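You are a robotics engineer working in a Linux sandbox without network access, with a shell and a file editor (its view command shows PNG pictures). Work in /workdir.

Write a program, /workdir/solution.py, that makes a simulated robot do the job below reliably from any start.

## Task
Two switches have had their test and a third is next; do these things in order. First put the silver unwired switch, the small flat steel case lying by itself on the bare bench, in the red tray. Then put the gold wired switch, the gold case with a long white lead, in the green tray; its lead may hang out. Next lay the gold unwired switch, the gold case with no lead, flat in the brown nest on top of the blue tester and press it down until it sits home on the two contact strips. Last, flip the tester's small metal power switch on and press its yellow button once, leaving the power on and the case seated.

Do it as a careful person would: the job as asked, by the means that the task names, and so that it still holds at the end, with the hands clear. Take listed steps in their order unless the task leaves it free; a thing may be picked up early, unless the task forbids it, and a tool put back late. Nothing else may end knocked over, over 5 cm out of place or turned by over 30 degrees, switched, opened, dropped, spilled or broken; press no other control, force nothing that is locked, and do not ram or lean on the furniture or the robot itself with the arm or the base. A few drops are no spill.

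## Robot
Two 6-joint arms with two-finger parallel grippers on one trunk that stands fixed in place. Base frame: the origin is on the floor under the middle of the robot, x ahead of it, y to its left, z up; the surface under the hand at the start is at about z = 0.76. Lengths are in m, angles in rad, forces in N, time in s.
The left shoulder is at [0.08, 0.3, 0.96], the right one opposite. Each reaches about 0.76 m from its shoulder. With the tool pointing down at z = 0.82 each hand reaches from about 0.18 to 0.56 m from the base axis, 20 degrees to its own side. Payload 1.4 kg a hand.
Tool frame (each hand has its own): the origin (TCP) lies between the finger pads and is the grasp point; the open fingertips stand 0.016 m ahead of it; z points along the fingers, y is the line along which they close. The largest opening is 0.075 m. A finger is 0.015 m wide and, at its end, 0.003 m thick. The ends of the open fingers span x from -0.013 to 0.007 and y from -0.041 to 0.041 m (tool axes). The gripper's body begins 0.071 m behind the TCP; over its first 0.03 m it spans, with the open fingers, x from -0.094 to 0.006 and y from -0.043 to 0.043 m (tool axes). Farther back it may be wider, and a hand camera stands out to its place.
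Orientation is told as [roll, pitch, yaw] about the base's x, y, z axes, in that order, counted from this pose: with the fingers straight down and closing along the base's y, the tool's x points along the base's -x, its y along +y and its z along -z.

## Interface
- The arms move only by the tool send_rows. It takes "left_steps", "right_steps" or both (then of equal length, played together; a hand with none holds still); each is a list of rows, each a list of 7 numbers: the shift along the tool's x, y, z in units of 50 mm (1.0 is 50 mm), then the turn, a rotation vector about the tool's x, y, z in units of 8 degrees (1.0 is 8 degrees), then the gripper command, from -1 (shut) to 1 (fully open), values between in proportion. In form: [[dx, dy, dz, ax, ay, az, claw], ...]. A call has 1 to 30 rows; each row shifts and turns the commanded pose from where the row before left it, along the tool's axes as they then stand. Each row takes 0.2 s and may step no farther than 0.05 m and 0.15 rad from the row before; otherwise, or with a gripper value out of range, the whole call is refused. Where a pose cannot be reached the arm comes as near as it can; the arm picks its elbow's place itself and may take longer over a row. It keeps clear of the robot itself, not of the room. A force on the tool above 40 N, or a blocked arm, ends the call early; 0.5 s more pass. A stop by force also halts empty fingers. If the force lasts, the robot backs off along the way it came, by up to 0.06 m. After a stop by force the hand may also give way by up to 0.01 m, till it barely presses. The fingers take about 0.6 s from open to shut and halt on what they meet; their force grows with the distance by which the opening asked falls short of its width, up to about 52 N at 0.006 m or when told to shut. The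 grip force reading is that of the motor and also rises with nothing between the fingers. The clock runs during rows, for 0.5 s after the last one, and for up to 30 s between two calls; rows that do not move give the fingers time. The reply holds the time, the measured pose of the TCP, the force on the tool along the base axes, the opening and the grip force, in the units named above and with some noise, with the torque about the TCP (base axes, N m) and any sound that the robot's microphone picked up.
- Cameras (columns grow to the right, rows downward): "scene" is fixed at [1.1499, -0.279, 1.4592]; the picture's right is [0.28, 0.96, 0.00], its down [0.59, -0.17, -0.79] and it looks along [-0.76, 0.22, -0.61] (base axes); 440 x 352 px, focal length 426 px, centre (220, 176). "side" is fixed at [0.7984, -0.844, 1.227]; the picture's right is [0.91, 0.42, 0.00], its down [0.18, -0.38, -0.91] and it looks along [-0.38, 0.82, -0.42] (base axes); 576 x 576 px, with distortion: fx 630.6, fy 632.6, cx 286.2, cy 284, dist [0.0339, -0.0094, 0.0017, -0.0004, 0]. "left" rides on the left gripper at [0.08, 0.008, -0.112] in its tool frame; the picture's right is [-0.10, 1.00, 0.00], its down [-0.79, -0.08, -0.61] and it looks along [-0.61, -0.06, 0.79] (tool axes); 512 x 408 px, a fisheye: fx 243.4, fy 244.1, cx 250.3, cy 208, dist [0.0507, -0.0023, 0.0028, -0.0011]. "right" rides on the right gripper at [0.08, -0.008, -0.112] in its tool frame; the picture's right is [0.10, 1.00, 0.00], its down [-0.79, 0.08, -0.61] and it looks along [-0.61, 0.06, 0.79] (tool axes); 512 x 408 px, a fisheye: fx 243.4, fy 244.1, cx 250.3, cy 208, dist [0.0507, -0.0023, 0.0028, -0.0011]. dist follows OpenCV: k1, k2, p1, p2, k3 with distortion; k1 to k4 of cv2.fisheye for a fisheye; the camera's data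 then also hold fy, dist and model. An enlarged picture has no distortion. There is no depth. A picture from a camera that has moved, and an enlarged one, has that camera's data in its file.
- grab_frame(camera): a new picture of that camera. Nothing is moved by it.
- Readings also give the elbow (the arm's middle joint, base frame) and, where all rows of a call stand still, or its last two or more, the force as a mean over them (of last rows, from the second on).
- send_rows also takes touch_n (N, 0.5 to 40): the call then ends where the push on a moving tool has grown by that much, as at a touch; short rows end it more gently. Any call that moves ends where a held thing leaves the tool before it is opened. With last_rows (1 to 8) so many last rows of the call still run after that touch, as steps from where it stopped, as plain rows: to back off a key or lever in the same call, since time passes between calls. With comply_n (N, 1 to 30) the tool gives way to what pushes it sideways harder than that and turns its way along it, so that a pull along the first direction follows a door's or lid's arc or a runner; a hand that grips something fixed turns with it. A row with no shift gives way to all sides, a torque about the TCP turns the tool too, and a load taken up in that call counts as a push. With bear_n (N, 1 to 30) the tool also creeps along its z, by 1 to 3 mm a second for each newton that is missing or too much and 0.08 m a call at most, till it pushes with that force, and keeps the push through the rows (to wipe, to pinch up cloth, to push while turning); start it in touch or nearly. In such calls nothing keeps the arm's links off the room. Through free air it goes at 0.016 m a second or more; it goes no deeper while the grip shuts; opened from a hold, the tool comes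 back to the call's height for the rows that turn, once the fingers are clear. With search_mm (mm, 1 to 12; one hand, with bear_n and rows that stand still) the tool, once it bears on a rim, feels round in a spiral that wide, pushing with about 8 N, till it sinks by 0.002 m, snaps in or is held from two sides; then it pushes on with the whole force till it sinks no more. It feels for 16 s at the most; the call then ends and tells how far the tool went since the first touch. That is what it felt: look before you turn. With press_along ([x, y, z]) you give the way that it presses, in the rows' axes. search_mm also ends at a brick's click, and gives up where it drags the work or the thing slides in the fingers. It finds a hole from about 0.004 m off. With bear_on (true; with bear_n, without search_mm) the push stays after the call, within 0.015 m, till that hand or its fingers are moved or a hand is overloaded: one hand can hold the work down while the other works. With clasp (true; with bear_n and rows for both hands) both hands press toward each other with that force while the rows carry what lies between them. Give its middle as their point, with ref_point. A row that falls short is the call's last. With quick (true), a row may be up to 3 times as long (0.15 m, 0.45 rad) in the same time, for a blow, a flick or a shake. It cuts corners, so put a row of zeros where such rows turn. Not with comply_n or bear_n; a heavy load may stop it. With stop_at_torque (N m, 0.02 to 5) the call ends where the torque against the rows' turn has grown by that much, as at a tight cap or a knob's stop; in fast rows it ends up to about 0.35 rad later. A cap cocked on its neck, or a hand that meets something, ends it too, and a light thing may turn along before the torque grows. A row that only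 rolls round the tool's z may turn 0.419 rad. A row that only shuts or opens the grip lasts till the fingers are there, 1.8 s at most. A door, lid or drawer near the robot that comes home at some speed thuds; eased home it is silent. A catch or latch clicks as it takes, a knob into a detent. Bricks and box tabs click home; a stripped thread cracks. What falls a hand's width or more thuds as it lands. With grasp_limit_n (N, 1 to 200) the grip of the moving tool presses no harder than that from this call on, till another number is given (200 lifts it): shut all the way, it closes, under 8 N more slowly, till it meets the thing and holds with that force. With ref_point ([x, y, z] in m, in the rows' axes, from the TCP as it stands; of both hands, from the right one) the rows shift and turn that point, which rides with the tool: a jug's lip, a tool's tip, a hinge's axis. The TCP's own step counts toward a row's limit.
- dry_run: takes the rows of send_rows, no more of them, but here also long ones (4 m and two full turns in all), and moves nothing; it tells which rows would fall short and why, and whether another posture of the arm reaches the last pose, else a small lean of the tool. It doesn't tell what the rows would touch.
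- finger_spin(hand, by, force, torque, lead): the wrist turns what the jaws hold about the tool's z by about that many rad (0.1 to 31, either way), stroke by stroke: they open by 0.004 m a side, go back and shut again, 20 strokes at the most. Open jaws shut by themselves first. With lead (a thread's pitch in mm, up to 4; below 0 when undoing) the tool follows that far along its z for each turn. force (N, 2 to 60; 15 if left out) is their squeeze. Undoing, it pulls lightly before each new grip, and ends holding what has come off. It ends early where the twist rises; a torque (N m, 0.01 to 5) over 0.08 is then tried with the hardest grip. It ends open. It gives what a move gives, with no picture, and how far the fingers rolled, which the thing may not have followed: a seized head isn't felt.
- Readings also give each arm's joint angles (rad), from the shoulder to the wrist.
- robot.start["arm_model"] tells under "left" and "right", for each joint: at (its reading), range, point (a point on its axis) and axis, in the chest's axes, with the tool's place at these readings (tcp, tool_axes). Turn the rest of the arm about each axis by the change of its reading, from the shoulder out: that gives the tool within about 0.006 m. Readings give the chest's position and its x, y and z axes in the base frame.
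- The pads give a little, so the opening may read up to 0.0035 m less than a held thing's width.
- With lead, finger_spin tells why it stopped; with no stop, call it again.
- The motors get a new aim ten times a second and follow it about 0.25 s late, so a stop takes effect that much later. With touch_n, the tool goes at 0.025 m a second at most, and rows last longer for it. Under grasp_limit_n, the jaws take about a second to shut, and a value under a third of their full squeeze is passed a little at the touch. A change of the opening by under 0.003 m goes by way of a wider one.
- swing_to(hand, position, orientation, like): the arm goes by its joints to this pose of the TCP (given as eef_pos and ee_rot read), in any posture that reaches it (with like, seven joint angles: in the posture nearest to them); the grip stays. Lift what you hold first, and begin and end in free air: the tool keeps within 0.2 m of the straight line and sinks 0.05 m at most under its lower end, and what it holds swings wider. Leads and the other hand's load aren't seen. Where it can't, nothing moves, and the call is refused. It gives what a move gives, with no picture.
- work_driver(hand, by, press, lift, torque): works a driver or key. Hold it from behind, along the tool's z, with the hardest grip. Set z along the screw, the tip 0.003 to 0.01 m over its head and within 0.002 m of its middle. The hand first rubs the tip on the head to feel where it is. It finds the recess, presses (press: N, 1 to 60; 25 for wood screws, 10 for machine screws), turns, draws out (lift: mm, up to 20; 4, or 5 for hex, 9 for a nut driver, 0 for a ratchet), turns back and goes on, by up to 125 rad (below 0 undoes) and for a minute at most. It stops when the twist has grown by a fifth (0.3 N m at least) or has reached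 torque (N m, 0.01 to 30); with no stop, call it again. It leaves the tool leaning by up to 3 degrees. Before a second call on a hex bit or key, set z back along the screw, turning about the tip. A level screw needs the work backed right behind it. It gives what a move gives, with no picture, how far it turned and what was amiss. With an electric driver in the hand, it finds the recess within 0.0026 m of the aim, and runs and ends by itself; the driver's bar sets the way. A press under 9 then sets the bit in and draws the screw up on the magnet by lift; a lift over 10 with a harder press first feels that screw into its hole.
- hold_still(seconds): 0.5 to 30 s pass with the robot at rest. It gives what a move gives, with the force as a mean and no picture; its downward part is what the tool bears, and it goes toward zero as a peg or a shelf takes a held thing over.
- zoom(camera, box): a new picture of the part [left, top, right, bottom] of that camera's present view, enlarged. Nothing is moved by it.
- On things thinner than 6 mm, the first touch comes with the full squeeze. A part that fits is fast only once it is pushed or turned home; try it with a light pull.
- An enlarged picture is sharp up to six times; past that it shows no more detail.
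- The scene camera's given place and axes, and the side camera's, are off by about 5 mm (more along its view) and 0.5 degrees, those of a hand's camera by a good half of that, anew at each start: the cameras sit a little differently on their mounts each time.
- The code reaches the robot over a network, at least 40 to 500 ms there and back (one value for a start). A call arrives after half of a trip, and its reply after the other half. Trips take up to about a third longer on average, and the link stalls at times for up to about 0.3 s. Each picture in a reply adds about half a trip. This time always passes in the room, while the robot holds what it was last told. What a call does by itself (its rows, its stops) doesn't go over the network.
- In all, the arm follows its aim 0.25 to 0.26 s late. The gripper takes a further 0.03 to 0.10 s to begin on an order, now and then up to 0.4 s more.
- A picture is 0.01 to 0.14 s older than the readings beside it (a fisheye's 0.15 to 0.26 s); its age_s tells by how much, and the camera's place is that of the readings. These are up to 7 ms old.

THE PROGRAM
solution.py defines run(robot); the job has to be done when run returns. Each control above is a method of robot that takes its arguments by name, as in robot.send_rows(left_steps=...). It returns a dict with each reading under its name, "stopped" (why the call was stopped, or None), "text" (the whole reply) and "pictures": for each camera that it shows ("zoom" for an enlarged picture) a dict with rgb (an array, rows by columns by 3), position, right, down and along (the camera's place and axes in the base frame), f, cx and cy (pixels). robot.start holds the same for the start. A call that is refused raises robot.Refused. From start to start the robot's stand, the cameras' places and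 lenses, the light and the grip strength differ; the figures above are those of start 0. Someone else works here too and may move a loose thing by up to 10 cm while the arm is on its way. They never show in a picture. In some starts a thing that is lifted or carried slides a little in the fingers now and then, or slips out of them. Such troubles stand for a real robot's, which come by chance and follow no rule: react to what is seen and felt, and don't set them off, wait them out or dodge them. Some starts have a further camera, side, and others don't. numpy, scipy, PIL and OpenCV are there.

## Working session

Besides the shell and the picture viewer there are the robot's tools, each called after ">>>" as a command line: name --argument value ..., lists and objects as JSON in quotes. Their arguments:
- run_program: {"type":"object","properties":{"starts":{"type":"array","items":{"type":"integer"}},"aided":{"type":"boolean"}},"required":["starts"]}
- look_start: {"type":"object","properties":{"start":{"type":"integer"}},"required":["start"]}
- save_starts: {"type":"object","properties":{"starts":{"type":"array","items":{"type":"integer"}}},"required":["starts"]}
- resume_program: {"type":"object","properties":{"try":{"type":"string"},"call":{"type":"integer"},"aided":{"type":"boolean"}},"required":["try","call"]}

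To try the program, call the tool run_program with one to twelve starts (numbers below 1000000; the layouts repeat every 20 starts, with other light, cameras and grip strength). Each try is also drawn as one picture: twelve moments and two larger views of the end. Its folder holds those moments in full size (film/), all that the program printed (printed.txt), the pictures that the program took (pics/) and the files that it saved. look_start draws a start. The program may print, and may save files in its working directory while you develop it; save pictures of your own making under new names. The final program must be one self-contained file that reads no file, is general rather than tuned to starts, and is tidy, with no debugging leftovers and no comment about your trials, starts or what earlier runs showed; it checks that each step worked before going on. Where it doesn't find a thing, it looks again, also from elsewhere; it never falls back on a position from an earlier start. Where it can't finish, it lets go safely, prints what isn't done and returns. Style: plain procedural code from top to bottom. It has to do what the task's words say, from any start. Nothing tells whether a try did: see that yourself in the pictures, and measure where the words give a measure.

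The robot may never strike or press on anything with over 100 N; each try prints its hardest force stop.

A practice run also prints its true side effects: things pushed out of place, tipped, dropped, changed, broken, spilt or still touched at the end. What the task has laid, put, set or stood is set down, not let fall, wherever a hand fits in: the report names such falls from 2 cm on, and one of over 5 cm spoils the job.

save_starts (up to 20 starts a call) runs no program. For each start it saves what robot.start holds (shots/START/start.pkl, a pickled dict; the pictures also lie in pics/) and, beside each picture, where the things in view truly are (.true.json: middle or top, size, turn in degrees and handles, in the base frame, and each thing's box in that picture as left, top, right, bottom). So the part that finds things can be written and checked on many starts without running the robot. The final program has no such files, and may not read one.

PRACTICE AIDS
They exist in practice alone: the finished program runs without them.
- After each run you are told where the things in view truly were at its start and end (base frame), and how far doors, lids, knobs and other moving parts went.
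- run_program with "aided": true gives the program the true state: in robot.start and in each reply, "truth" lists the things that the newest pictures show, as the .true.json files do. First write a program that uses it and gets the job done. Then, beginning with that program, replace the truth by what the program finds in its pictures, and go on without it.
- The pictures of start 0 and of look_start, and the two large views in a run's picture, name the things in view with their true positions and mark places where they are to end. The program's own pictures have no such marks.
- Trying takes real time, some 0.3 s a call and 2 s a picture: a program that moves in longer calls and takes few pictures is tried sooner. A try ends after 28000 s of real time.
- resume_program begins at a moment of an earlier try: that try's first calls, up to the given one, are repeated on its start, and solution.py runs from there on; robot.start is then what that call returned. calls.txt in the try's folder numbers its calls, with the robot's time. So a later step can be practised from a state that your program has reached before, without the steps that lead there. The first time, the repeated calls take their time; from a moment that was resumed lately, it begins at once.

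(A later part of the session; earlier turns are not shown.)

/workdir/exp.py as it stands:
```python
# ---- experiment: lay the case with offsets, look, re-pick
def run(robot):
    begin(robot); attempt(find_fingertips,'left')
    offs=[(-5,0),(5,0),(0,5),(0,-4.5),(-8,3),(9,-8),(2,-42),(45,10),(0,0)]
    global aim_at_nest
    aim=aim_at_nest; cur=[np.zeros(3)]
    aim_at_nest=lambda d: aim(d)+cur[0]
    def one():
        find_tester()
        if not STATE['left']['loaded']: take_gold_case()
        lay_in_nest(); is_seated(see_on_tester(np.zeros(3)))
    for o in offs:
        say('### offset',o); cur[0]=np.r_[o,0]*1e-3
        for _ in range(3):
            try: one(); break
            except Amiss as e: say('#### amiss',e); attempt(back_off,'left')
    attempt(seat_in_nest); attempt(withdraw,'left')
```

View /workdir/v.png

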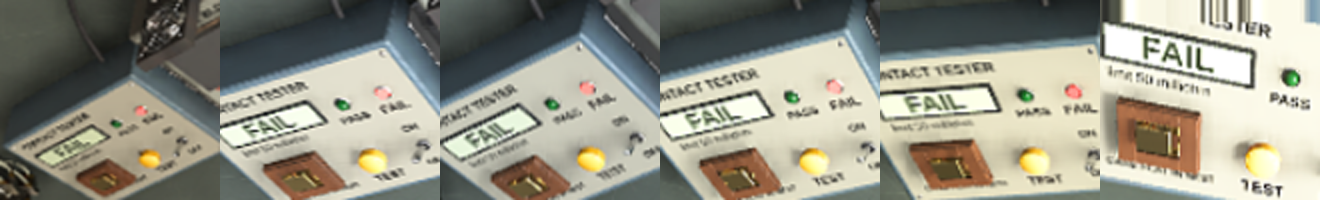

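```bash
cd /workdir && ls && cat mk.sh && wc -l src/*.py
```

```text
__pycache__
ba.py
base.py
dev.py
ds.py
ed.py
ev.py
ex.py
exp.py
exp2.py
fit0.py
g.pkl
kin.py
lg.sh
m_left0.png
m_left1.png
m_right0.png
m_right1.png
m_scene0.png
m_scene1.png
man.py
mk.sh
mkreg.py
mm.py
mont.py
pics
rect.py
reg.pkl
reg.py
regout.pkl
runs
shots
show.py
solution.py
src
start0
t1.py
t10.py
t11.py
t12.py
t13.py
t14.py
t15.py
t2.py
t3.py
t4.py
t5.py
t6.py
t7.py
t8.py
t9.py
tab.py
tv.py
v.png
#!/bin/sh
# ./mk.sh            -> final solution ; ./mk.sh dev.py / ./mk.sh exp.py dev.py -> with extras
cd /workdir; cat src/*.py "$@" > solution.py; python3 -m py_compile solution.py && wc -l solution.py
   63 src/a_head.py
   89 src/b_geom.py
  208 src/c_case.py
   82 src/d_tester.py
  112 src/e_bench.py
  218 src/f_move.py
  143 src/g_pick.py
   50 src/h_tray.py
  214 src/i_nest.py
   52 src/j_run.py
 1231 total
```

```bash
cd /workdir && cat src/a_head.py src/b_geom.py src/c_case.py
```

```text
"""Sort two tested switches into their trays, then seat and test the third.

The hand cameras find every thing anew. Known shapes are fitted to the edges in
their pictures, which also shows how far a hand leans from where it is read.
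"""
import cv2
import numpy as np
from scipy import ndimage
from scipy.optimize import least_squares
from scipy.spatial.transform import Rotation

UP = np.array([0.0, 0.0, 1.0])
BENCH_Z = 0.76

# The hands: tool axes with the fingers straight down, and in those axes the
# fingertips' lowest corner and the wrist. A negative tilt points the fingers ahead.
DOWN = np.diag([-1.0, 1.0, -1.0])
TIP = np.array([0.004, 0.0, 0.016])
WRIST = np.array([-0.042, 0.0, -0.2406])
SHOULDERS = {"left": np.array([0.08, 0.3, 0.96]), "right": np.array([0.08, -0.3, 0.96])}
WRIST_REACH = 0.47
WIDEST = 0.075
FINGER_END = 0.0045
GRIP_FORCE = 25
STEP = 0.004
TILTS = {"right": (-0.5, -0.56, -0.62, -0.68), "left": (-0.66, -0.72, -0.78, -0.84, -0.9)}
# The joints are soft: the shift and the turn of the aim that press straight down with 1 N.
GIVE = np.array([[-0.0035, 0.0, -0.005], [0.0, 0.016, 0.0]])

# A switch case: half sizes along its short side, long side and height.
CASE = np.array([0.0095, 0.012, 0.004])
CASE_ROUNDING = 0.0009

# A tray: half sizes of its rim, and its height.
TRAY = np.array([0.06, 0.075])
TRAY_HEIGHT = 0.04

# The tester, counted from the middle of its nest's floor.
NEST_HEIGHT = 0.070
PANEL_Z = -0.0078
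RIM_Z = 0.0018
SEAT_PLAY = np.array([0.0045, 0.0035])
BUTTON = np.array([-0.003, -0.072, 0.001])
LEVER = np.array([-0.004, -0.125, 0.007])
PANEL = ((-0.0439, 0.1042), (-0.1591, 0.0518))
DISPLAY = ((0.0502, 0.0722), (-0.0591, 0.0350))
DISPLAY_Z = -0.005
NEST = ((-0.0218, 0.0218), (-0.0268, 0.0268))
# Outlines: x range, y range, height, bright inside (1) or outside (-1), points a side, sides.
TESTER_OUTLINES = [
    (*PANEL, PANEL_Z, 1, 40, (0, 1, 2, 3)),
    (*DISPLAY, DISPLAY_Z, 1, 16, (0, 1, 2, 3)),
    (*NEST, RIM_Z, -1, 16, (1, 2, 3)),
    ((-0.0224, 0.0224), (-0.0268, 0.0268), PANEL_Z, -1, 16, (0,)),
]

STATE = {}


class Amiss(Exception):
    """A step did not work out; it may be tried again."""


# ---------------------------------------------------------------- geometry

def unit(v):
    return v / (np.linalg.norm(v, axis=-1, keepdims=True) + 1e-12)


def turn(vector):
    return Rotation.from_rotvec(vector).as_matrix()


def heading(axes):
    return float(np.arctan2(-axes[0, 1], axes[1, 1]))


def lean(axes):
    return float(np.arccos(np.clip(axes[2, 2], -1, 1)))


def wrap(angle, period):
    return (angle + period / 2) % period - period / 2


def project(cam, points):
    """Pixels of points in the base frame."""
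    d = np.asarray(points) - cam["position"]
    x, y, z = d @ cam["right"], d @ cam["down"], d @ cam["along"]
    if cam.get("model") == "fisheye":
        r = np.hypot(x, y) + 1e-12
        t = np.arctan2(r, z)
        scale = t * np.polyval([*cam["dist"][::-1], 1], t * t) / r
    else:
        scale = 1 / np.maximum(z, 1e-6)
    return np.stack([cam["cx"] + cam["f"] * x * scale,
                     cam["cy"] + cam.get("fy", cam["f"]) * y * scale], -1)


def ray(cam, pixel):
    """Direction in the base frame in which a pixel looks."""
    x = (pixel[0] - cam["cx"]) / cam["f"]
    y = (pixel[1] - cam["cy"]) / cam.get("fy", cam["f"])
    z = 1.0
    if cam.get("model") == "fisheye":
        r = t = np.hypot(x, y) + 1e-12
        for _ in range(6):
            t = r / np.polyval([*cam["dist"][::-1], 1], t * t)
        x, y, z = x / r * np.sin(t), y / r * np.sin(t), np.cos(t)
    return unit(x * cam["right"] + y * cam["down"] + z * cam["along"])


def on_plane(cam, pixel, z):
    d = ray(cam, pixel)
    return cam["position"] + d * (z - cam["position"][2]) / min(d[2], -0.05)


def tones(cam):
    """Brightness, warmth and greenness of a picture, on a log scale."""
    if "tones" not in cam:
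        r, g, b = np.moveaxis(np.log(cam["rgb"].astype(np.float32) + 8), -1, 0)
        cam["tones"] = np.dstack([(r + g + b) / 3, r - b, g - (r + b) / 2])
    return cam["tones"]


def yellowness(rgb):
    return np.log((rgb[..., :2].min(-1) + 8.0) / (rgb[..., 2] + 8.0))


def sample(image, pixels):
    """Values of an image between its pixels, NaN beyond its border."""
    at = [pixels[..., 1], pixels[..., 0]]
    planes = np.moveaxis(np.atleast_3d(image), -1, 0)
    return np.stack([ndimage.map_coordinates(p, at, order=1, cval=np.nan) for p in planes], -1)


def edge_normals(cam, points, along, outward):
    """Pixels of points on edges, and the edges' outward normals in the picture."""
    pixels = project(cam, points)
    t = unit(project(cam, points + 1e-4 * along) - pixels)
    normals = np.stack([-t[..., 1], t[..., 0]], -1)
    side = ((project(cam, points + 1e-4 * outward) - pixels) * normals).sum(-1, keepdims=True)
    return pixels, normals * np.sign(side)


def peak_offsets(strength, index, offsets):
    """Places of the chosen peaks, finer than the steps of their profiles."""
    rows = np.arange(len(index))
    a, b, c = (strength[rows, index + i] for i in (-1, 0, 1))
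    return offsets[index] + np.clip(0.25 * (a - c) / np.minimum(a - 2 * b + c, -1e-9), -0.5, 0.5)


# ---------------------------------------------------------------- seeing a case

def case_edges(eye):
    """Pieces of a case's edges as seen from eye, all in the case's own axes.

    Gives points (pieces by 5), directions, outward normals and which pieces are
    on the silhouette; the others are creases between two faces in view.
    """
    half = CASE - CASE_ROUNDING
    points, along, outward, outline = [], [], [], []
    for axis, count in enumerate((3, 4, 1)):
        a, b = (axis + 1) % 3, (axis + 2) % 3
        for sa, sb in ((1, 1), (1, -1), (-1, 1), (-1, -1)):
            faces = int(sa * eye[a] > half[a]) + int(sb * eye[b] > half[b])
            if faces == 0:
                continue
            direction, corner = np.eye(3)[axis], np.zeros(3)
            corner[[a, b]] = sa, sb
            middle = corner * half
            normal = unit(np.cross(direction, middle - eye))
            normal *= np.sign(normal @ corner) or 1
            middle = middle + CASE_ROUNDING * (normal if faces == 1 else unit(corner))
            steps = np.linspace(-0.88, 0.88, 5 * count).reshape(count, 5, 1)
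            points.extend(middle + steps * direction * half)
            along += [direction] * count
            outward += [normal] * count
            outline += [faces == 1] * count
    return np.array(points), np.array(along), np.array(outward), np.array(outline)


def case_in_picture(cam, centre, axes):
    points, along, outward, outline = case_edges(axes.T @ (cam["position"] - centre))
    pixels, normals = edge_normals(cam, points @ axes.T + centre, (along @ axes.T)[:, None],
                                   (outward @ axes.T)[:, None])
    return points, pixels, normals, outline


def contrast(cam, metal):
    """The picture's tones, weighed for what sets that metal off from its ground."""
    if metal not in cam:
        weights = {"gold": [0.1, 1, 2], "silver": [1, 1, 2.5]}[metal]
        cam[metal] = cv2.GaussianBlur(tones(cam) * np.float32(weights), (0, 0), 1.0)
    return cam[metal]


def guess_case(cam, centre, poses, slack):
    """Slides a case's outline over the picture in each of the poses, at a few
    distances and up to slack from centre; gives the best matches."""
    shrink, bins = 3, 12
    image = contrast(cam, "silver")
    sharp = image - cv2.GaussianBlur(image, (0, 0), 5)
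    gx, gy = (cv2.Sobel(sharp, cv2.CV_32F, *d, scale=1 / 8) for d in ((1, 0), (0, 1)))
    xx, xy, yy = (cv2.blur((u * v).sum(-1), (3, 3)) for u, v in ((gx, gx), (gx, gy), (gy, gy)))
    distance = np.linalg.norm(centre - cam["position"])
    reach = int(slack * cam["f"] / distance / shrink)
    pad = 2 * reach + 1
    maps = []
    for angle in np.arange(bins) * np.pi / bins:
        across = (xx - yy) * np.cos(2 * angle) + 2 * xy * np.sin(2 * angle)
        strength = np.maximum(across, 0) / (xx + yy + 0.008 ** 2)
        strength = cv2.GaussianBlur(cv2.dilate(strength ** 2, np.ones((3, 3))), (0, 0), 2.5)
        maps.append(np.pad(strength[::shrink, ::shrink], pad))
    matches = []
    for axes in poses:
        for scale in (0.86, 0.93, 1.0, 1.07, 1.15):
            place = cam["position"] + scale * (centre - cam["position"])
            _, pixels, normals, _ = case_in_picture(cam, place, axes)
            pixels, normals = pixels[:, 1::2].reshape(-1, 2), normals[:, 1::2].reshape(-1, 2)
            which = np.round(np.arctan2(normals[:, 1], normals[:, 0]) / np.pi * bins).astype(int)
            total = np.zeros((pad, pad), np.float32)
            for (u, v), k in zip(np.round(pixels / shrink).astype(int) + pad - reach, which):
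                window = maps[k % bins][max(v, 0):max(v + pad, 0), max(u, 0):max(u + pad, 0)]
                if window.shape == total.shape:
                    total += window
            v, u = np.unravel_index(total.argmax(), total.shape)
            pixel = project(cam, place) + shrink * np.array([u - reach, v - reach])
            matches.append((total.max() / len(pixels),
                            cam["position"] + scale * distance * ray(cam, pixel), axes))
    return sorted(matches, key=lambda m: -m[0])[:3]


def refine_case(cam, metal, centre, axes, sunk):
    """Fits a case's silhouette to the sharp edges near it.

    The nest may hide the foot of a sunk one; the creases of its top and its known height stand in.
    """
    x = np.zeros(6)
    free = np.array([1, 1, not sunk])
    leeway = np.array([0.07, 0.07, 0.2, 0.02, 0.02, 0.02])
    zoom = cam["f"] / np.linalg.norm(centre - cam["position"]) / 9000
    for reach in np.array([14, 11, 8, 6, 4, 3]) * zoom:
        points, pixels, normals, used = case_in_picture(cam, centre + free * x[3:],
                                                        axes @ turn(x[:3]))
        points, n = points[:, 2], normals[:, 2]
        if sunk:
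            used = (points[:, 2] > CASE[2] / 2) | (used & (points[:, 2] > -CASE[2] / 2))
        offsets = np.arange(-round(reach) - 4, round(reach) + 4.1, 0.5)
        profiles = sample(contrast(cam, metal), pixels[:, :, None]
                          + offsets[:, None] * normals[:, :, None]).mean(1)
        strength = np.linalg.norm(np.nan_to_num(profiles[:, 2:] - profiles[:, :-2]), axis=-1)
        offsets = offsets[1:-1]
        peaks = strength - ndimage.grey_opening(strength, (1, 13))
        peaks *= (strength == ndimage.maximum_filter(strength, (1, 13))) & (peaks > 0.004)
        peaks[:, :6] = peaks[:, -6:] = 0
        if metal == "gold":
            merit = np.sqrt(peaks) * np.exp(-(offsets / reach) ** 2)
        else:  # Bare steel has glints inside its silhouette: take the outermost edge.
            merit = (peaks > 0.3 * peaks.max(1, keepdims=True)) * np.arange(len(offsets))
        index = np.maximum(merit.argmax(1), 1)
        seen = peaks.any(1) & used
        found = pixels[:, 2] + peak_offsets(strength, index, offsets)[:, None] * n

        def misfit(x):
            moved = points @ (axes @ turn(x[:3])).T + centre + free * x[3:]
            gaps = ((project(cam, moved) - found) * n).sum(1)[seen]
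            return np.r_[gaps, x / leeway]

        fit = least_squares(misfit, x, loss="cauchy", f_scale=max(reach / 4, 1), x_scale=0.01)
        x = fit.x
    support = np.exp(-(fit.fun[:-6] / 1.5) ** 2).sum() / used.sum()
    return {"centre": centre + free * x[3:], "axes": axes @ turn(x[:3]), "support": support}


def gauge_case(cam, case):
    """Sets a gold case's distance by its width between the upright edges of its silhouette.

    Its bevels mirror the surroundings, so these are the outermost edges with gold inside.
    """
    points, pixels, normals, outline = case_in_picture(cam, case["centre"], case["axes"])
    upright = outline & (np.ptp(points[..., 2], axis=1) > CASE[2])
    if upright.sum() != 2:
        return case
    pixels, normals = pixels[upright], normals[upright, 2]
    rows = np.linspace(pixels[:, 0], pixels[:, 2], 7, axis=1)
    distance = np.linalg.norm(case["centre"] - cam["position"])
    offsets = np.arange(*np.array([-0.0016, 0.002]) * cam["f"] / distance, 0.5)
    plain = cv2.GaussianBlur(cam["rgb"].astype(np.float32), (0, 0), 0.5)
    profiles = np.nan_to_num(sample(plain, rows[:, :, None]
                                    + offsets[:, None] * normals[:, None, None]))
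    yellow = np.median(yellowness(profiles), axis=1)
    yellow -= yellow[:, -8:].mean(1, keepdims=True)
    inside = np.roll(yellow > 0.3 * yellow[:, :4].mean(1, keepdims=True), 5, axis=1)[:, 1:-1]
    strength = np.median(np.linalg.norm(profiles[:, :, 2:] - profiles[:, :, :-2], axis=-1), axis=1)
    peaks = strength - ndimage.grey_opening(strength, (1, 11))
    peaks *= inside & (strength == ndimage.maximum_filter(strength, (1, 5)))
    peaks[:, :3] = peaks[:, -3:] = 0
    clear = peaks > np.maximum(0.15 * peaks.max(1, keepdims=True), 3)
    if not clear.any(1).all():
        return case
    index = (clear * np.arange(peaks.shape[1])).argmax(1)
    moved = peak_offsets(strength, index, offsets[1:-1])[:, None] * normals
    span = pixels[0, 2] - pixels[1, 2]
    scale = np.linalg.norm(span) / np.linalg.norm(span + moved[0] - moved[1])
    way = ray(cam, project(cam, case["centre"]) + moved.mean(0))
    return {**case, "centre": cam["position"] + scale * distance * way}


def has_plain_top(cam, case):
    """Tells a case from the empty pocket, whose outline is much the same."""
    t = np.linspace(-0.7, 0.7, 9)
    points = np.array([(x, y, 1) for x in t for y in t]) * CASE @ case["axes"].T + case["centre"]
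    brightness = sample(contrast(cam, "silver"), project(cam, points))[:, 0]
    return np.ptp(np.percentile(brightness, (10, 90))) < 0.22


def fit_case(cam, metal, centre, poses, slack, sunk=False):
    """The case that an enlarged picture shows within slack of centre, or None."""
    fits = []
    for match, place, axes in guess_case(cam, centre, poses, slack):
        if sunk:
            place = on_plane(cam, project(cam, place), centre[2])
        fits.append({**refine_case(cam, metal, place, axes, sunk), "match": match})
    fits = [f for f in fits if min(f["support"], f["match"]) > 0.55 and (not sunk or has_plain_top(cam, f))]
    if not fits:
        return None
    best = max(fits, key=lambda f: f["support"] + f["match"])
    return gauge_case(cam, best) if metal == "gold" and not sunk else best


def fit_held_case(cam, centre, square):
    """The gold case between the fingers, or None; they keep it square but may let it slide.

    It is known by the face that it turns to the camera: gold, with an edge at all four sides.
    """
    plain = cv2.GaussianBlur(cam["rgb"].astype(np.float32), (0, 0), 1.2)
    slopes = [np.linalg.norm(slope, axis=-1) for slope in np.gradient(plain, axis=(0, 1))]
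    level, upright = (cv2.dilate(slope / (slope + 4), np.ones((3, 3))) for slope in slopes)
    gold = np.clip(yellowness(plain) / 0.5, 0, 1)
    t, one = np.linspace(-0.75, 0.75, 6), np.ones(6)
    marks = [(level, t, -one), (level, t, 0.9 * one), (upright, -one, t), (upright, one, t),
             (gold, t, -0.5 * one), (gold, t, 0.5 * one)]
    sight = unit(centre - cam["position"])
    grid = np.meshgrid(np.arange(-0.016, 0.0121, 0.002), np.arange(-0.002, 0.0021, 0.0003),
                       np.arange(-0.01, 0.0101, 0.0003))
    ways = np.array([sight, square[:, 1], unit(np.cross(sight, square[:, 1]))])
    centres = centre + np.reshape(grid, (3, -1)).T @ ways
    fits = []
    for roll in (-0.08, -0.04, 0, 0.04, 0.08):
        axes = square @ turn([roll, 0.08, 0])
        matches = np.ones(len(centres))
        for image, ys, zs in marks:
            points = (np.stack([-0.95 * one, ys, zs], -1) * CASE) @ axes.T
            matches *= np.nan_to_num(sample(image, project(cam, centres[:, None] + points))).mean((1, 2))
        fits.append({"centre": centres[matches.argmax()], "axes": axes, "match": matches.max() ** (1 / 6)})
    best = max(fits, key=lambda f: f["match"])
    return gauge_case(cam, best) if best["match"] > 0.74 else None
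```

```bash
cd /workdir && cat src/d_tester.py src/e_bench.py src/f_move.py
```

```text
# ---------------------------------------------------------------- seeing the tester

def tester_edges():
    """Points on the tester's outlines, their directions and their bright sides."""
    points, along, bright = [], [], []
    for xs, ys, z, sign, count, sides in TESTER_OUTLINES:
        for side in sides:
            t = np.linspace(0.08, 0.92, count)
            across, end = side // 2, side % 2
            line = np.full((count, 3), z)
            line[:, across] = (xs, ys)[across][end]
            line[:, 1 - across] = np.interp(t, (0, 1), (ys, xs)[across])
            points.extend(line)
            along += [np.eye(3)[1 - across]] * count
            bright += [np.eye(3)[across] * sign * (1 - 2 * end)] * count
    return np.array(points), np.array(along), np.array(bright)


def find_tester_edges(cam, points, along, bright, reach):
    pixels, normals = edge_normals(cam, points, along, bright)
    offsets = np.arange(-reach - 1, reach + 1.01, 0.5)
    green = cv2.GaussianBlur(cam["rgb"][..., 1].astype(np.float32), (0, 0), 0.6)
    profiles = sample(green, pixels[:, None] + offsets[:, None] * normals[:, None])[..., 0]
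    rise, offsets = np.nan_to_num(profiles[:, 2:] - profiles[:, :-2]), offsets[1:-1]
    index = 1 + (rise * np.exp(-0.5 * (offsets / reach) ** 2))[:, 1:-1].argmax(1)
    seen = (rise[np.arange(len(index)), index] > 5) & np.isfinite(profiles).all(1)
    return pixels + peak_offsets(rise, index, offsets)[:, None] * normals, normals, seen


def fit_tester(cams, centre, axes, reaches=(12, 8, 6, 4, 3, 2, 2)):
    """Fits the tester's outlines to a wide picture and any enlarged ones; None if they don't fit."""
    points, along, bright = tester_edges()
    x = np.zeros(6)
    for reach in reaches:
        now = turn(x[:3]) @ axes
        used = cams if reach < 5 else cams[:1]
        edges = [find_tester_edges(cam, points @ now.T + centre + x[3:], along @ now.T,
                                   bright @ now.T, reach * (cam["f"] / cams[0]["f"]) ** 0.7)
                 for cam in used]

        def misfit(x):
            moved = points @ (turn(x[:3]) @ axes).T + centre + x[3:]
            gaps = [((project(cam, moved) - found) * normals).sum(1)[seen]
                    for cam, (found, normals, seen) in zip(used, edges)]
            return np.concatenate(gaps + [x[:3] / 0.2, x[3:] / 0.03])

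        fit = least_squares(misfit, x, loss="cauchy", f_scale=reach / 4, x_scale=0.01)
        x = fit.x
    support = (np.abs(fit.fun[:edges[0][2].sum()]) < 0.7).sum() / len(points)
    if support < 0.4:
        return None
    return {"centre": centre + x[3:], "axes": turn(x[:3]) @ axes, "support": support}


def blobs(mask, least):
    """Middles and areas of a mask's patches, the largest first."""
    _, _, stats, middles = cv2.connectedComponentsWithStats(mask.astype(np.uint8))
    patches = [(m, s[4]) for m, s in zip(middles[1:], stats[1:]) if s[4] >= least]
    return sorted(patches, key=lambda p: -p[1])


def spot_tester(cam):
    """Finds the tester by its yellow button beside its brown nest."""
    r, g, b = np.moveaxis(np.log(cam["rgb"].astype(np.float32) + 8), -1, 0)
    z = BENCH_Z + NEST_HEIGHT
    buttons = blobs((g - b > 0.5) & (r - g < 0.4) & (cam["rgb"][..., 0] > 110), 40)[:4]
    nests = blobs((r - g > 0.25) & (r - g < 0.9) & (g - b > 0.1), 150)[:4]
    fits = []
    for button, _ in buttons:
        for nest, _ in nests:
            centre = on_plane(cam, nest, z)
            line = centre - on_plane(cam, button, z)
            if not 0.05 < np.linalg.norm(line) < 0.10:
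                continue
            axes = turn(UP * (np.arctan2(line[1], line[0]) - np.arctan2(-BUTTON[1], -BUTTON[0])))
            nearer = np.linalg.norm(BUTTON) / np.linalg.norm(line)
            for scale in (1.0, nearer):
                place = cam["position"] + scale * (centre - cam["position"])
                fits.append(fit_tester([cam], place, axes, (16, 12, 8, 6, 4, 3, 2, 2)))
    return max(filter(None, fits), key=lambda f: f["support"], default=None)


# ---------------------------------------------------------------- seeing the bench

def top_view(cam, z):
    """A hand camera's tones laid out on a level plane, 1 mm a cell.

    Gives the tones less those of the bench, the cells in view and the cells' places.
    """
    middle = on_plane(cam, (cam["cx"], 0.4 * cam["cy"]), z)
    xs, ys = np.meshgrid(np.arange(-0.2, 0.25, 0.001), np.arange(-0.3, 0.3, 0.001), indexing="ij")
    places = np.dstack([xs + middle[0], ys + middle[1], np.full_like(xs, z)])
    pixels = project(cam, places).astype(np.float32)
    view = cv2.remap(tones(cam), pixels, None, cv2.INTER_LINEAR, borderMode=cv2.BORDER_REPLICATE)
    u, v = np.moveaxis(pixels - [cam["cx"], cam["cy"]], -1, 0) / cam["f"]
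    past_fingers = (v < -0.17) | ((np.abs(u) > 0.7) & (v < 0.1))
    in_view = (pixels[..., 1] > 1) & (np.hypot(u, v) < 1.02) & past_fingers
    plain = view[in_view & (np.abs(view[..., 2]) < 0.22) & (np.abs(view[..., 1]) < 0.6)]
    return view - (np.median(plain, axis=0) if len(plain) else 0), in_view, places


def spot_cases(cam, metal, z):
    """Places of case-sized patches in that metal's colour, with how crowded each lies."""
    view, in_view, places = top_view(cam, z)
    view = cv2.medianBlur(np.ascontiguousarray(cv2.medianBlur(view, 5)[::2, ::2]), 5)
    in_view, places = in_view[::2, ::2], places[::2, ::2]
    warm, green = view[..., 1], view[..., 2]
    if metal == "gold":
        likely = (warm > 0.27) & (warm < 0.95) & (green > -0.05)
    else:
        likely = (warm > -0.12) & (warm < 0.25) & (green > -0.15) & (green < -0.015)
    view = view * np.float32([0.2, 1, 3])
    angles = np.arange(16) * np.pi / 8
    rings = np.array([[np.roll(view, (round(r * np.cos(a)), round(r * np.sin(a))), (0, 1))
                       for a in angles] for r in (13, 20)])
    apart = np.sort(np.linalg.norm(rings[0] - view, axis=-1), axis=0)[1]
    score = cv2.GaussianBlur(np.minimum(apart, 0.5) * likely, (0, 0), 2.5)
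    peaks = (score == ndimage.maximum_filter(score, 15)) & in_view
    spots = []
    for i, j in zip(*np.nonzero(peaks & (score > (0.15 if metal == "gold" else 0.04)))):
        around = rings[:, :, i, j].reshape(-1, 3)
        crowd = np.minimum(np.linalg.norm(around - np.median(around, axis=0), axis=1), 0.3).mean()
        spots.append((places[i, j], crowd / score[i, j]))
    return spots


def has_lead(cam, centre):
    """Whether a thin white line leads away from a case."""
    brightness = tones(cam)[..., 0]
    width = 2 * int(0.003 * cam["f"] / np.linalg.norm(centre - cam["position"])) + 3
    thin = cv2.morphologyEx(brightness, cv2.MORPH_TOPHAT, np.ones((width, width)))
    angles = np.linspace(0, 2 * np.pi, 360, endpoint=False)
    ring = np.stack([np.cos(angles), np.sin(angles), 0 * angles], -1)
    traced = np.ones(360, bool)
    for radius in np.arange(0.022, 0.043, 0.002):
        values = np.nan_to_num(sample(thin, project(cam, centre + radius * ring))[:, 0])
        traced = ndimage.maximum_filter1d(traced, 21, mode="wrap") & (values > 0.2)
    return bool(traced.any())


def spot_tray(cam, colour, bench):
    """Fits a tray's silhouette to the largest patch of its colour; None if there is none."""
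    z = bench + TRAY_HEIGHT
    view, in_view, places = top_view(cam, z)
    if colour == "red":
        mask = (view[..., 2] < -0.22) & (view[..., 1] > 0.35)
    else:
        mask = (view[..., 2] > 0.11) & (view[..., 1] < 0.25)
    mask = ndimage.binary_opening(mask & in_view, np.ones((3, 3)))
    labels, count = ndimage.label(ndimage.binary_closing(mask, np.ones((5, 5))))
    sizes = np.bincount(labels.ravel())[1:]
    if count == 0 or sizes.max() < 5000:
        return None
    patch = labels == sizes.argmax() + 1
    points = places[patch][:, :2]
    angles = np.arange(36) * np.pi / 18
    ways = np.stack([np.cos(angles), np.sin(angles)])
    spans = points @ ways
    whole = ndimage.minimum_filter(in_view, 11)[patch][spans.argmax(0)]
    spans = spans.max(0)
    eye = cam["position"]
    rim = (TRAY - 0.002) * [[1, 1], [1, -1], [-1, 1], [-1, -1]]

    def misfit(x):
        top = rim @ turn(UP * x[2])[:2, :2].T + x[:2]
        foot = eye[:2] + (top - eye[:2]) * (eye[2] - z) / (eye[2] - bench)
        gaps = (np.vstack([top, foot]) @ ways).max(0) - spans
        return np.where(whole, gaps, np.minimum(gaps, 0) + 0.02 * gaps)

    fit = min((least_squares(misfit, [*points.mean(0), yaw], loss="soft_l1", f_scale=0.003)
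               for yaw in (0, 0.8, -0.8, 1.57)), key=lambda f: f.cost)
    if np.median(np.abs(fit.fun[whole])) > 0.012 if whole.any() else True:
        return None
    return {"centre": np.r_[fit.x[:2], bench], "axes": turn(UP * fit.x[2]), "whole": whole.mean()}


def spot_fingertip(cam, without, point):
    """The pixel of a fingertip near point, found by what another picture shows without it."""
    edges = [np.linalg.norm(np.gradient(cv2.GaussianBlur(c["rgb"].astype(np.float32), (0, 0), 1.5),
                                        axis=(0, 1)), axis=(0, -1)) for c in (cam, without)]
    new = edges[0] - 1.3 * cv2.dilate(edges[1], np.ones((3, 3))) > 1.5
    scale = cam["f"] / np.linalg.norm(point - cam["position"])
    v, u = np.indices(new.shape)
    middle = project(cam, point)
    new &= (np.abs(u - middle[0]) < 0.016 * scale) & (np.abs(v - middle[1] - 0.004 * scale) < 0.016 * scale)
    labels, count = ndimage.label(new, np.ones((3, 3)))
    sizes = np.bincount(labels.ravel())
    finger = new & (sizes[labels] > 60)
    if not finger.any():
        return None
    end = finger & (v < v[finger].min() + 0.0015 * scale)
    return np.array([u[end].mean(), v[finger].min() + 2.0])


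# ---------------------------------------------------------------- moving

def begin(robot):
    STATE.update(robot=robot, reading=robot.start, heard=False, tester=None)
    for hand in SHOULDERS:
        place, axes = read_pose(hand)
        STATE[hand] = {
            "mount": carried(robot.start["pictures"][hand], place, axes.T, np.zeros(3)),
            "offset": np.zeros(3), "twist": np.eye(3), "bench": BENCH_Z,
            "opening": WIDEST, "loaded": False, "case at": None,
        }


def tool_axes(yaw, tilt):
    return turn(UP * yaw) @ turn([0, tilt, 0]) @ DOWN


def read_pose(hand):
    reading = STATE["reading"]
    axes = Rotation.from_euler("xyz", reading[hand + "_ee_rot"]).as_matrix() @ DOWN
    return np.array(reading[hand + "_eef_pos"]), axes


def pose(hand):
    """The tool's place and axes, with the lean that the camera has shown."""
    place, axes = read_pose(hand)
    return place, axes @ STATE[hand]["twist"]


def tips(hand):
    place, axes = pose(hand)
    return place + axes @ TIP


def width(hand):
    return STATE["reading"][hand + "_grip_width"]


def force(hand):
    reading = STATE["reading"]
    return np.array(reading.get(hand + "_mean force", reading[hand + "_wrist_force"]))


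def reaches(hand, point, axes):
    return np.linalg.norm(point + axes @ (WRIST - TIP) - SHOULDERS[hand]) < WRIST_REACH


def play(hand, rows):
    """Sends rows of shifts and turns in the tool's axes (m, rad) and lets the hand settle."""
    claw = 2 * STATE[hand]["opening"] / WIDEST - 1
    scale = np.r_[[0.05] * 3, [np.radians(8)] * 3]
    steps = [[*(row / scale).tolist(), claw] for row in [*rows, np.zeros(6), np.zeros(6)]]
    STATE["reading"] = STATE["robot"].send_rows(**{hand + "_steps": steps}, grasp_limit_n=GRIP_FORCE)
    STATE["heard"] |= "click" in STATE["reading"]["text"]
    if STATE[hand]["loaded"]:
        STATE[hand]["case at"] = tips(hand)
    if STATE[hand]["loaded"] and width(hand) < 0.012:
        STATE[hand]["loaded"] = False
        raise Amiss("the case slipped out of the fingers")
    if STATE["reading"]["stopped"]:
        raise Amiss(f"the {hand} hand was stopped: {STATE['reading']['stopped']}")


def shift(hand, by, axes=None, opening=None, pace=0.025):
    """Shifts the hand's aim by a vector in the base frame and turns it to axes."""
    if opening is not None:
        STATE[hand]["opening"] = float(opening)
    now = read_pose(hand)[1]
    spin = np.zeros(3)
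    if axes is not None:
        spin = Rotation.from_matrix(now.T @ axes @ STATE[hand]["twist"].T).as_rotvec()
    count = int(min(28, np.ceil(max(np.linalg.norm(by) / pace, np.linalg.norm(spin) / 0.1, 1))))
    play(hand, [np.r_[(now @ turn(spin * i / count)).T @ by, spin] / count for i in range(count)])


def grip(hand, opening):
    """Sets the fingers and waits for them; a held case is let go by any opening."""
    if opening > 0:
        STATE[hand]["loaded"] = False
    for _ in range(3):
        before = width(hand)
        shift(hand, np.zeros(3), opening=opening)
        if abs(width(hand) - opening) < 0.002 or abs(width(hand) - before) < 0.001:
            break


def go(hand, point, axes, opening=None, within=0.008):
    """Brings the fingertips to a point. The soft joints stop short, so the aim is made good."""
    for _ in range(3):
        shift(hand, point - axes @ TIP - pose(hand)[0], axes, opening)
        if np.linalg.norm(tips(hand) - point) < within:
            break


def rise(hand, z):
    """Lifts the fingertips straight up to at least that height."""
    for _ in range(3):
        if tips(hand)[2] < z:
            shift(hand, UP * (z + 0.008 - tips(hand)[2]), pace=0.015)


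def creep(hand, point, way, step=STEP):
    """One short step along way, steered onto the line through point; gives how far it got."""
    before = tips(hand)
    off = point - before
    shift(hand, way * step + np.clip(0.8 * (off - way * (off @ way)), -0.3 * step, 0.3 * step))
    return (tips(hand) - before) @ way


def descend(hand, point, height):
    """Creeps down over point till the fingertips are at that height above it."""
    for _ in range(14):
        left = tips(hand)[2] - point[2] - height
        if left > 0.0008:
            creep(hand, point, -UP, min(STEP, left))


def lower_onto(hand, point):
    """Lowers the fingertips over point till something bears them."""
    lag, free = 0.0, None
    for _ in range(30):
        gone = creep(hand, point, -UP)
        lag += STEP - gone
        push = force(hand)[2]
        if gone > 0.7 * STEP:
            lag, free = 0.0, min(push, 3)
        if push > 10 or (free is not None and lag > 0.005 and push > free + 1.5):
            return
        if tips(hand)[2] < point[2] - 0.014:
            break
    raise Amiss("nothing was felt under the fingers")


def press(hand, newtons):
    """From just above a thing, presses down once with about that force; gives the force felt."""
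    axes, rows = read_pose(hand)[1], []
    for _ in range(newtons + 1):
        rows.append((GIVE @ axes).ravel())
        axes = axes @ turn(rows[-1][3:])
    play(hand, rows)
    felt = force(hand)[2]
    lift = np.r_[read_pose(hand)[1].T @ UP * 0.01, np.zeros(3)]
    play(hand, [-row for row in rows[::-1]] + [lift] * 2)
    return felt


# ---------------------------------------------------------------- looking

def carried(cam, origin, rotation, to):
    """A camera turned about origin and moved with it to another place."""
    moved = {key: rotation @ np.array(cam[key]) for key in ("right", "down", "along")}
    return {**cam, **moved, "position": to + rotation @ (np.array(cam["position"]) - origin)}


def corrected(hand, cam):
    place, axes = read_pose(hand)
    true_axes = axes @ STATE[hand]["twist"]
    return carried(cam, place, true_axes @ axes.T, place + true_axes @ STATE[hand]["offset"])


def look(hand):
    return corrected(hand, STATE["robot"].grab_frame(camera=hand)["pictures"][hand])


def look_closely(hand, point, radius):
    """An enlarged picture of what lies within radius of point."""
    place, axes = pose(hand)
    cam = carried(STATE[hand]["mount"], np.zeros(3), axes, place)
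    half = int(np.clip(cam["f"] * radius / np.linalg.norm(point - cam["position"]), 43, 120))
    limits = np.array(cam["rgb"].shape[1::-1]) - half
    u, v = (int(n) for n in np.clip(project(cam, point), half, limits))
    reply = STATE["robot"].zoom(camera=hand, box=[u - half, v - half, u + half, v + half])
    return corrected(hand, reply["pictures"]["zoom"])


def find_fingertips(hand):
    """Learns where the hand's camera truly sits, from where it shows the open fingertips."""
    across = pose(hand)[1][:, 1] * (width(hand) + FINGER_END)
    opened = look_closely(hand, tips(hand), 0.056)
    grip(hand, 0)
    shut = look_closely(hand, tips(hand), 0.056)
    pixels = [spot_fingertip(opened, shut, tips(hand) + side * across) for side in (-0.5, 0.5)]
    if any(pixel is None for pixel in pixels):
        return
    rays = np.array([ray(opened, pixel) for pixel in pixels])
    lengths = np.linalg.lstsq(rays.T * [-1, 1], across, rcond=None)[0]
    off = tips(hand) - opened["position"] - lengths @ rays / 2
    if np.linalg.norm(off) < 0.013:
        STATE[hand]["offset"] = pose(hand)[1].T @ off


def correct(hand, fix, thing):
    """Turns the hand's axes by fix, if that is plausible; gives a seen thing as it then stands."""
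    place, axes = read_pose(hand)
    twist = axes.T @ fix @ axes @ STATE[hand]["twist"]
    if Rotation.from_matrix(twist).magnitude() > 0.25:
        return thing
    STATE[hand]["twist"] = twist
    return {**thing, "centre": place + fix @ (thing["centre"] - place), "axes": fix @ thing["axes"]}


def take_as_level(hand, thing):
    """Learns the hand's lean from a thing that lies level."""
    if lean(thing["axes"]) > 0.18:
        return thing
    return correct(hand, turn(unit(np.cross(thing["axes"][:, 2], UP)) * lean(thing["axes"])), thing)


def take_as_still(hand, before, thing):
    """Learns the hand's heading from a thing that it has seen from two places."""
    moved = (thing["seen from"] - before["seen from"])[:2]
    seemed = moved + (before["centre"] - thing["centre"])[:2]
    if np.linalg.norm(moved) < 0.07 or abs(np.linalg.norm(seemed) - np.linalg.norm(moved)) > 0.015:
        return thing
    angle = np.arctan2(moved[1], moved[0]) - np.arctan2(seemed[1], seemed[0])
    return correct(hand, turn(UP * wrap(angle, 2 * np.pi)), thing)
```

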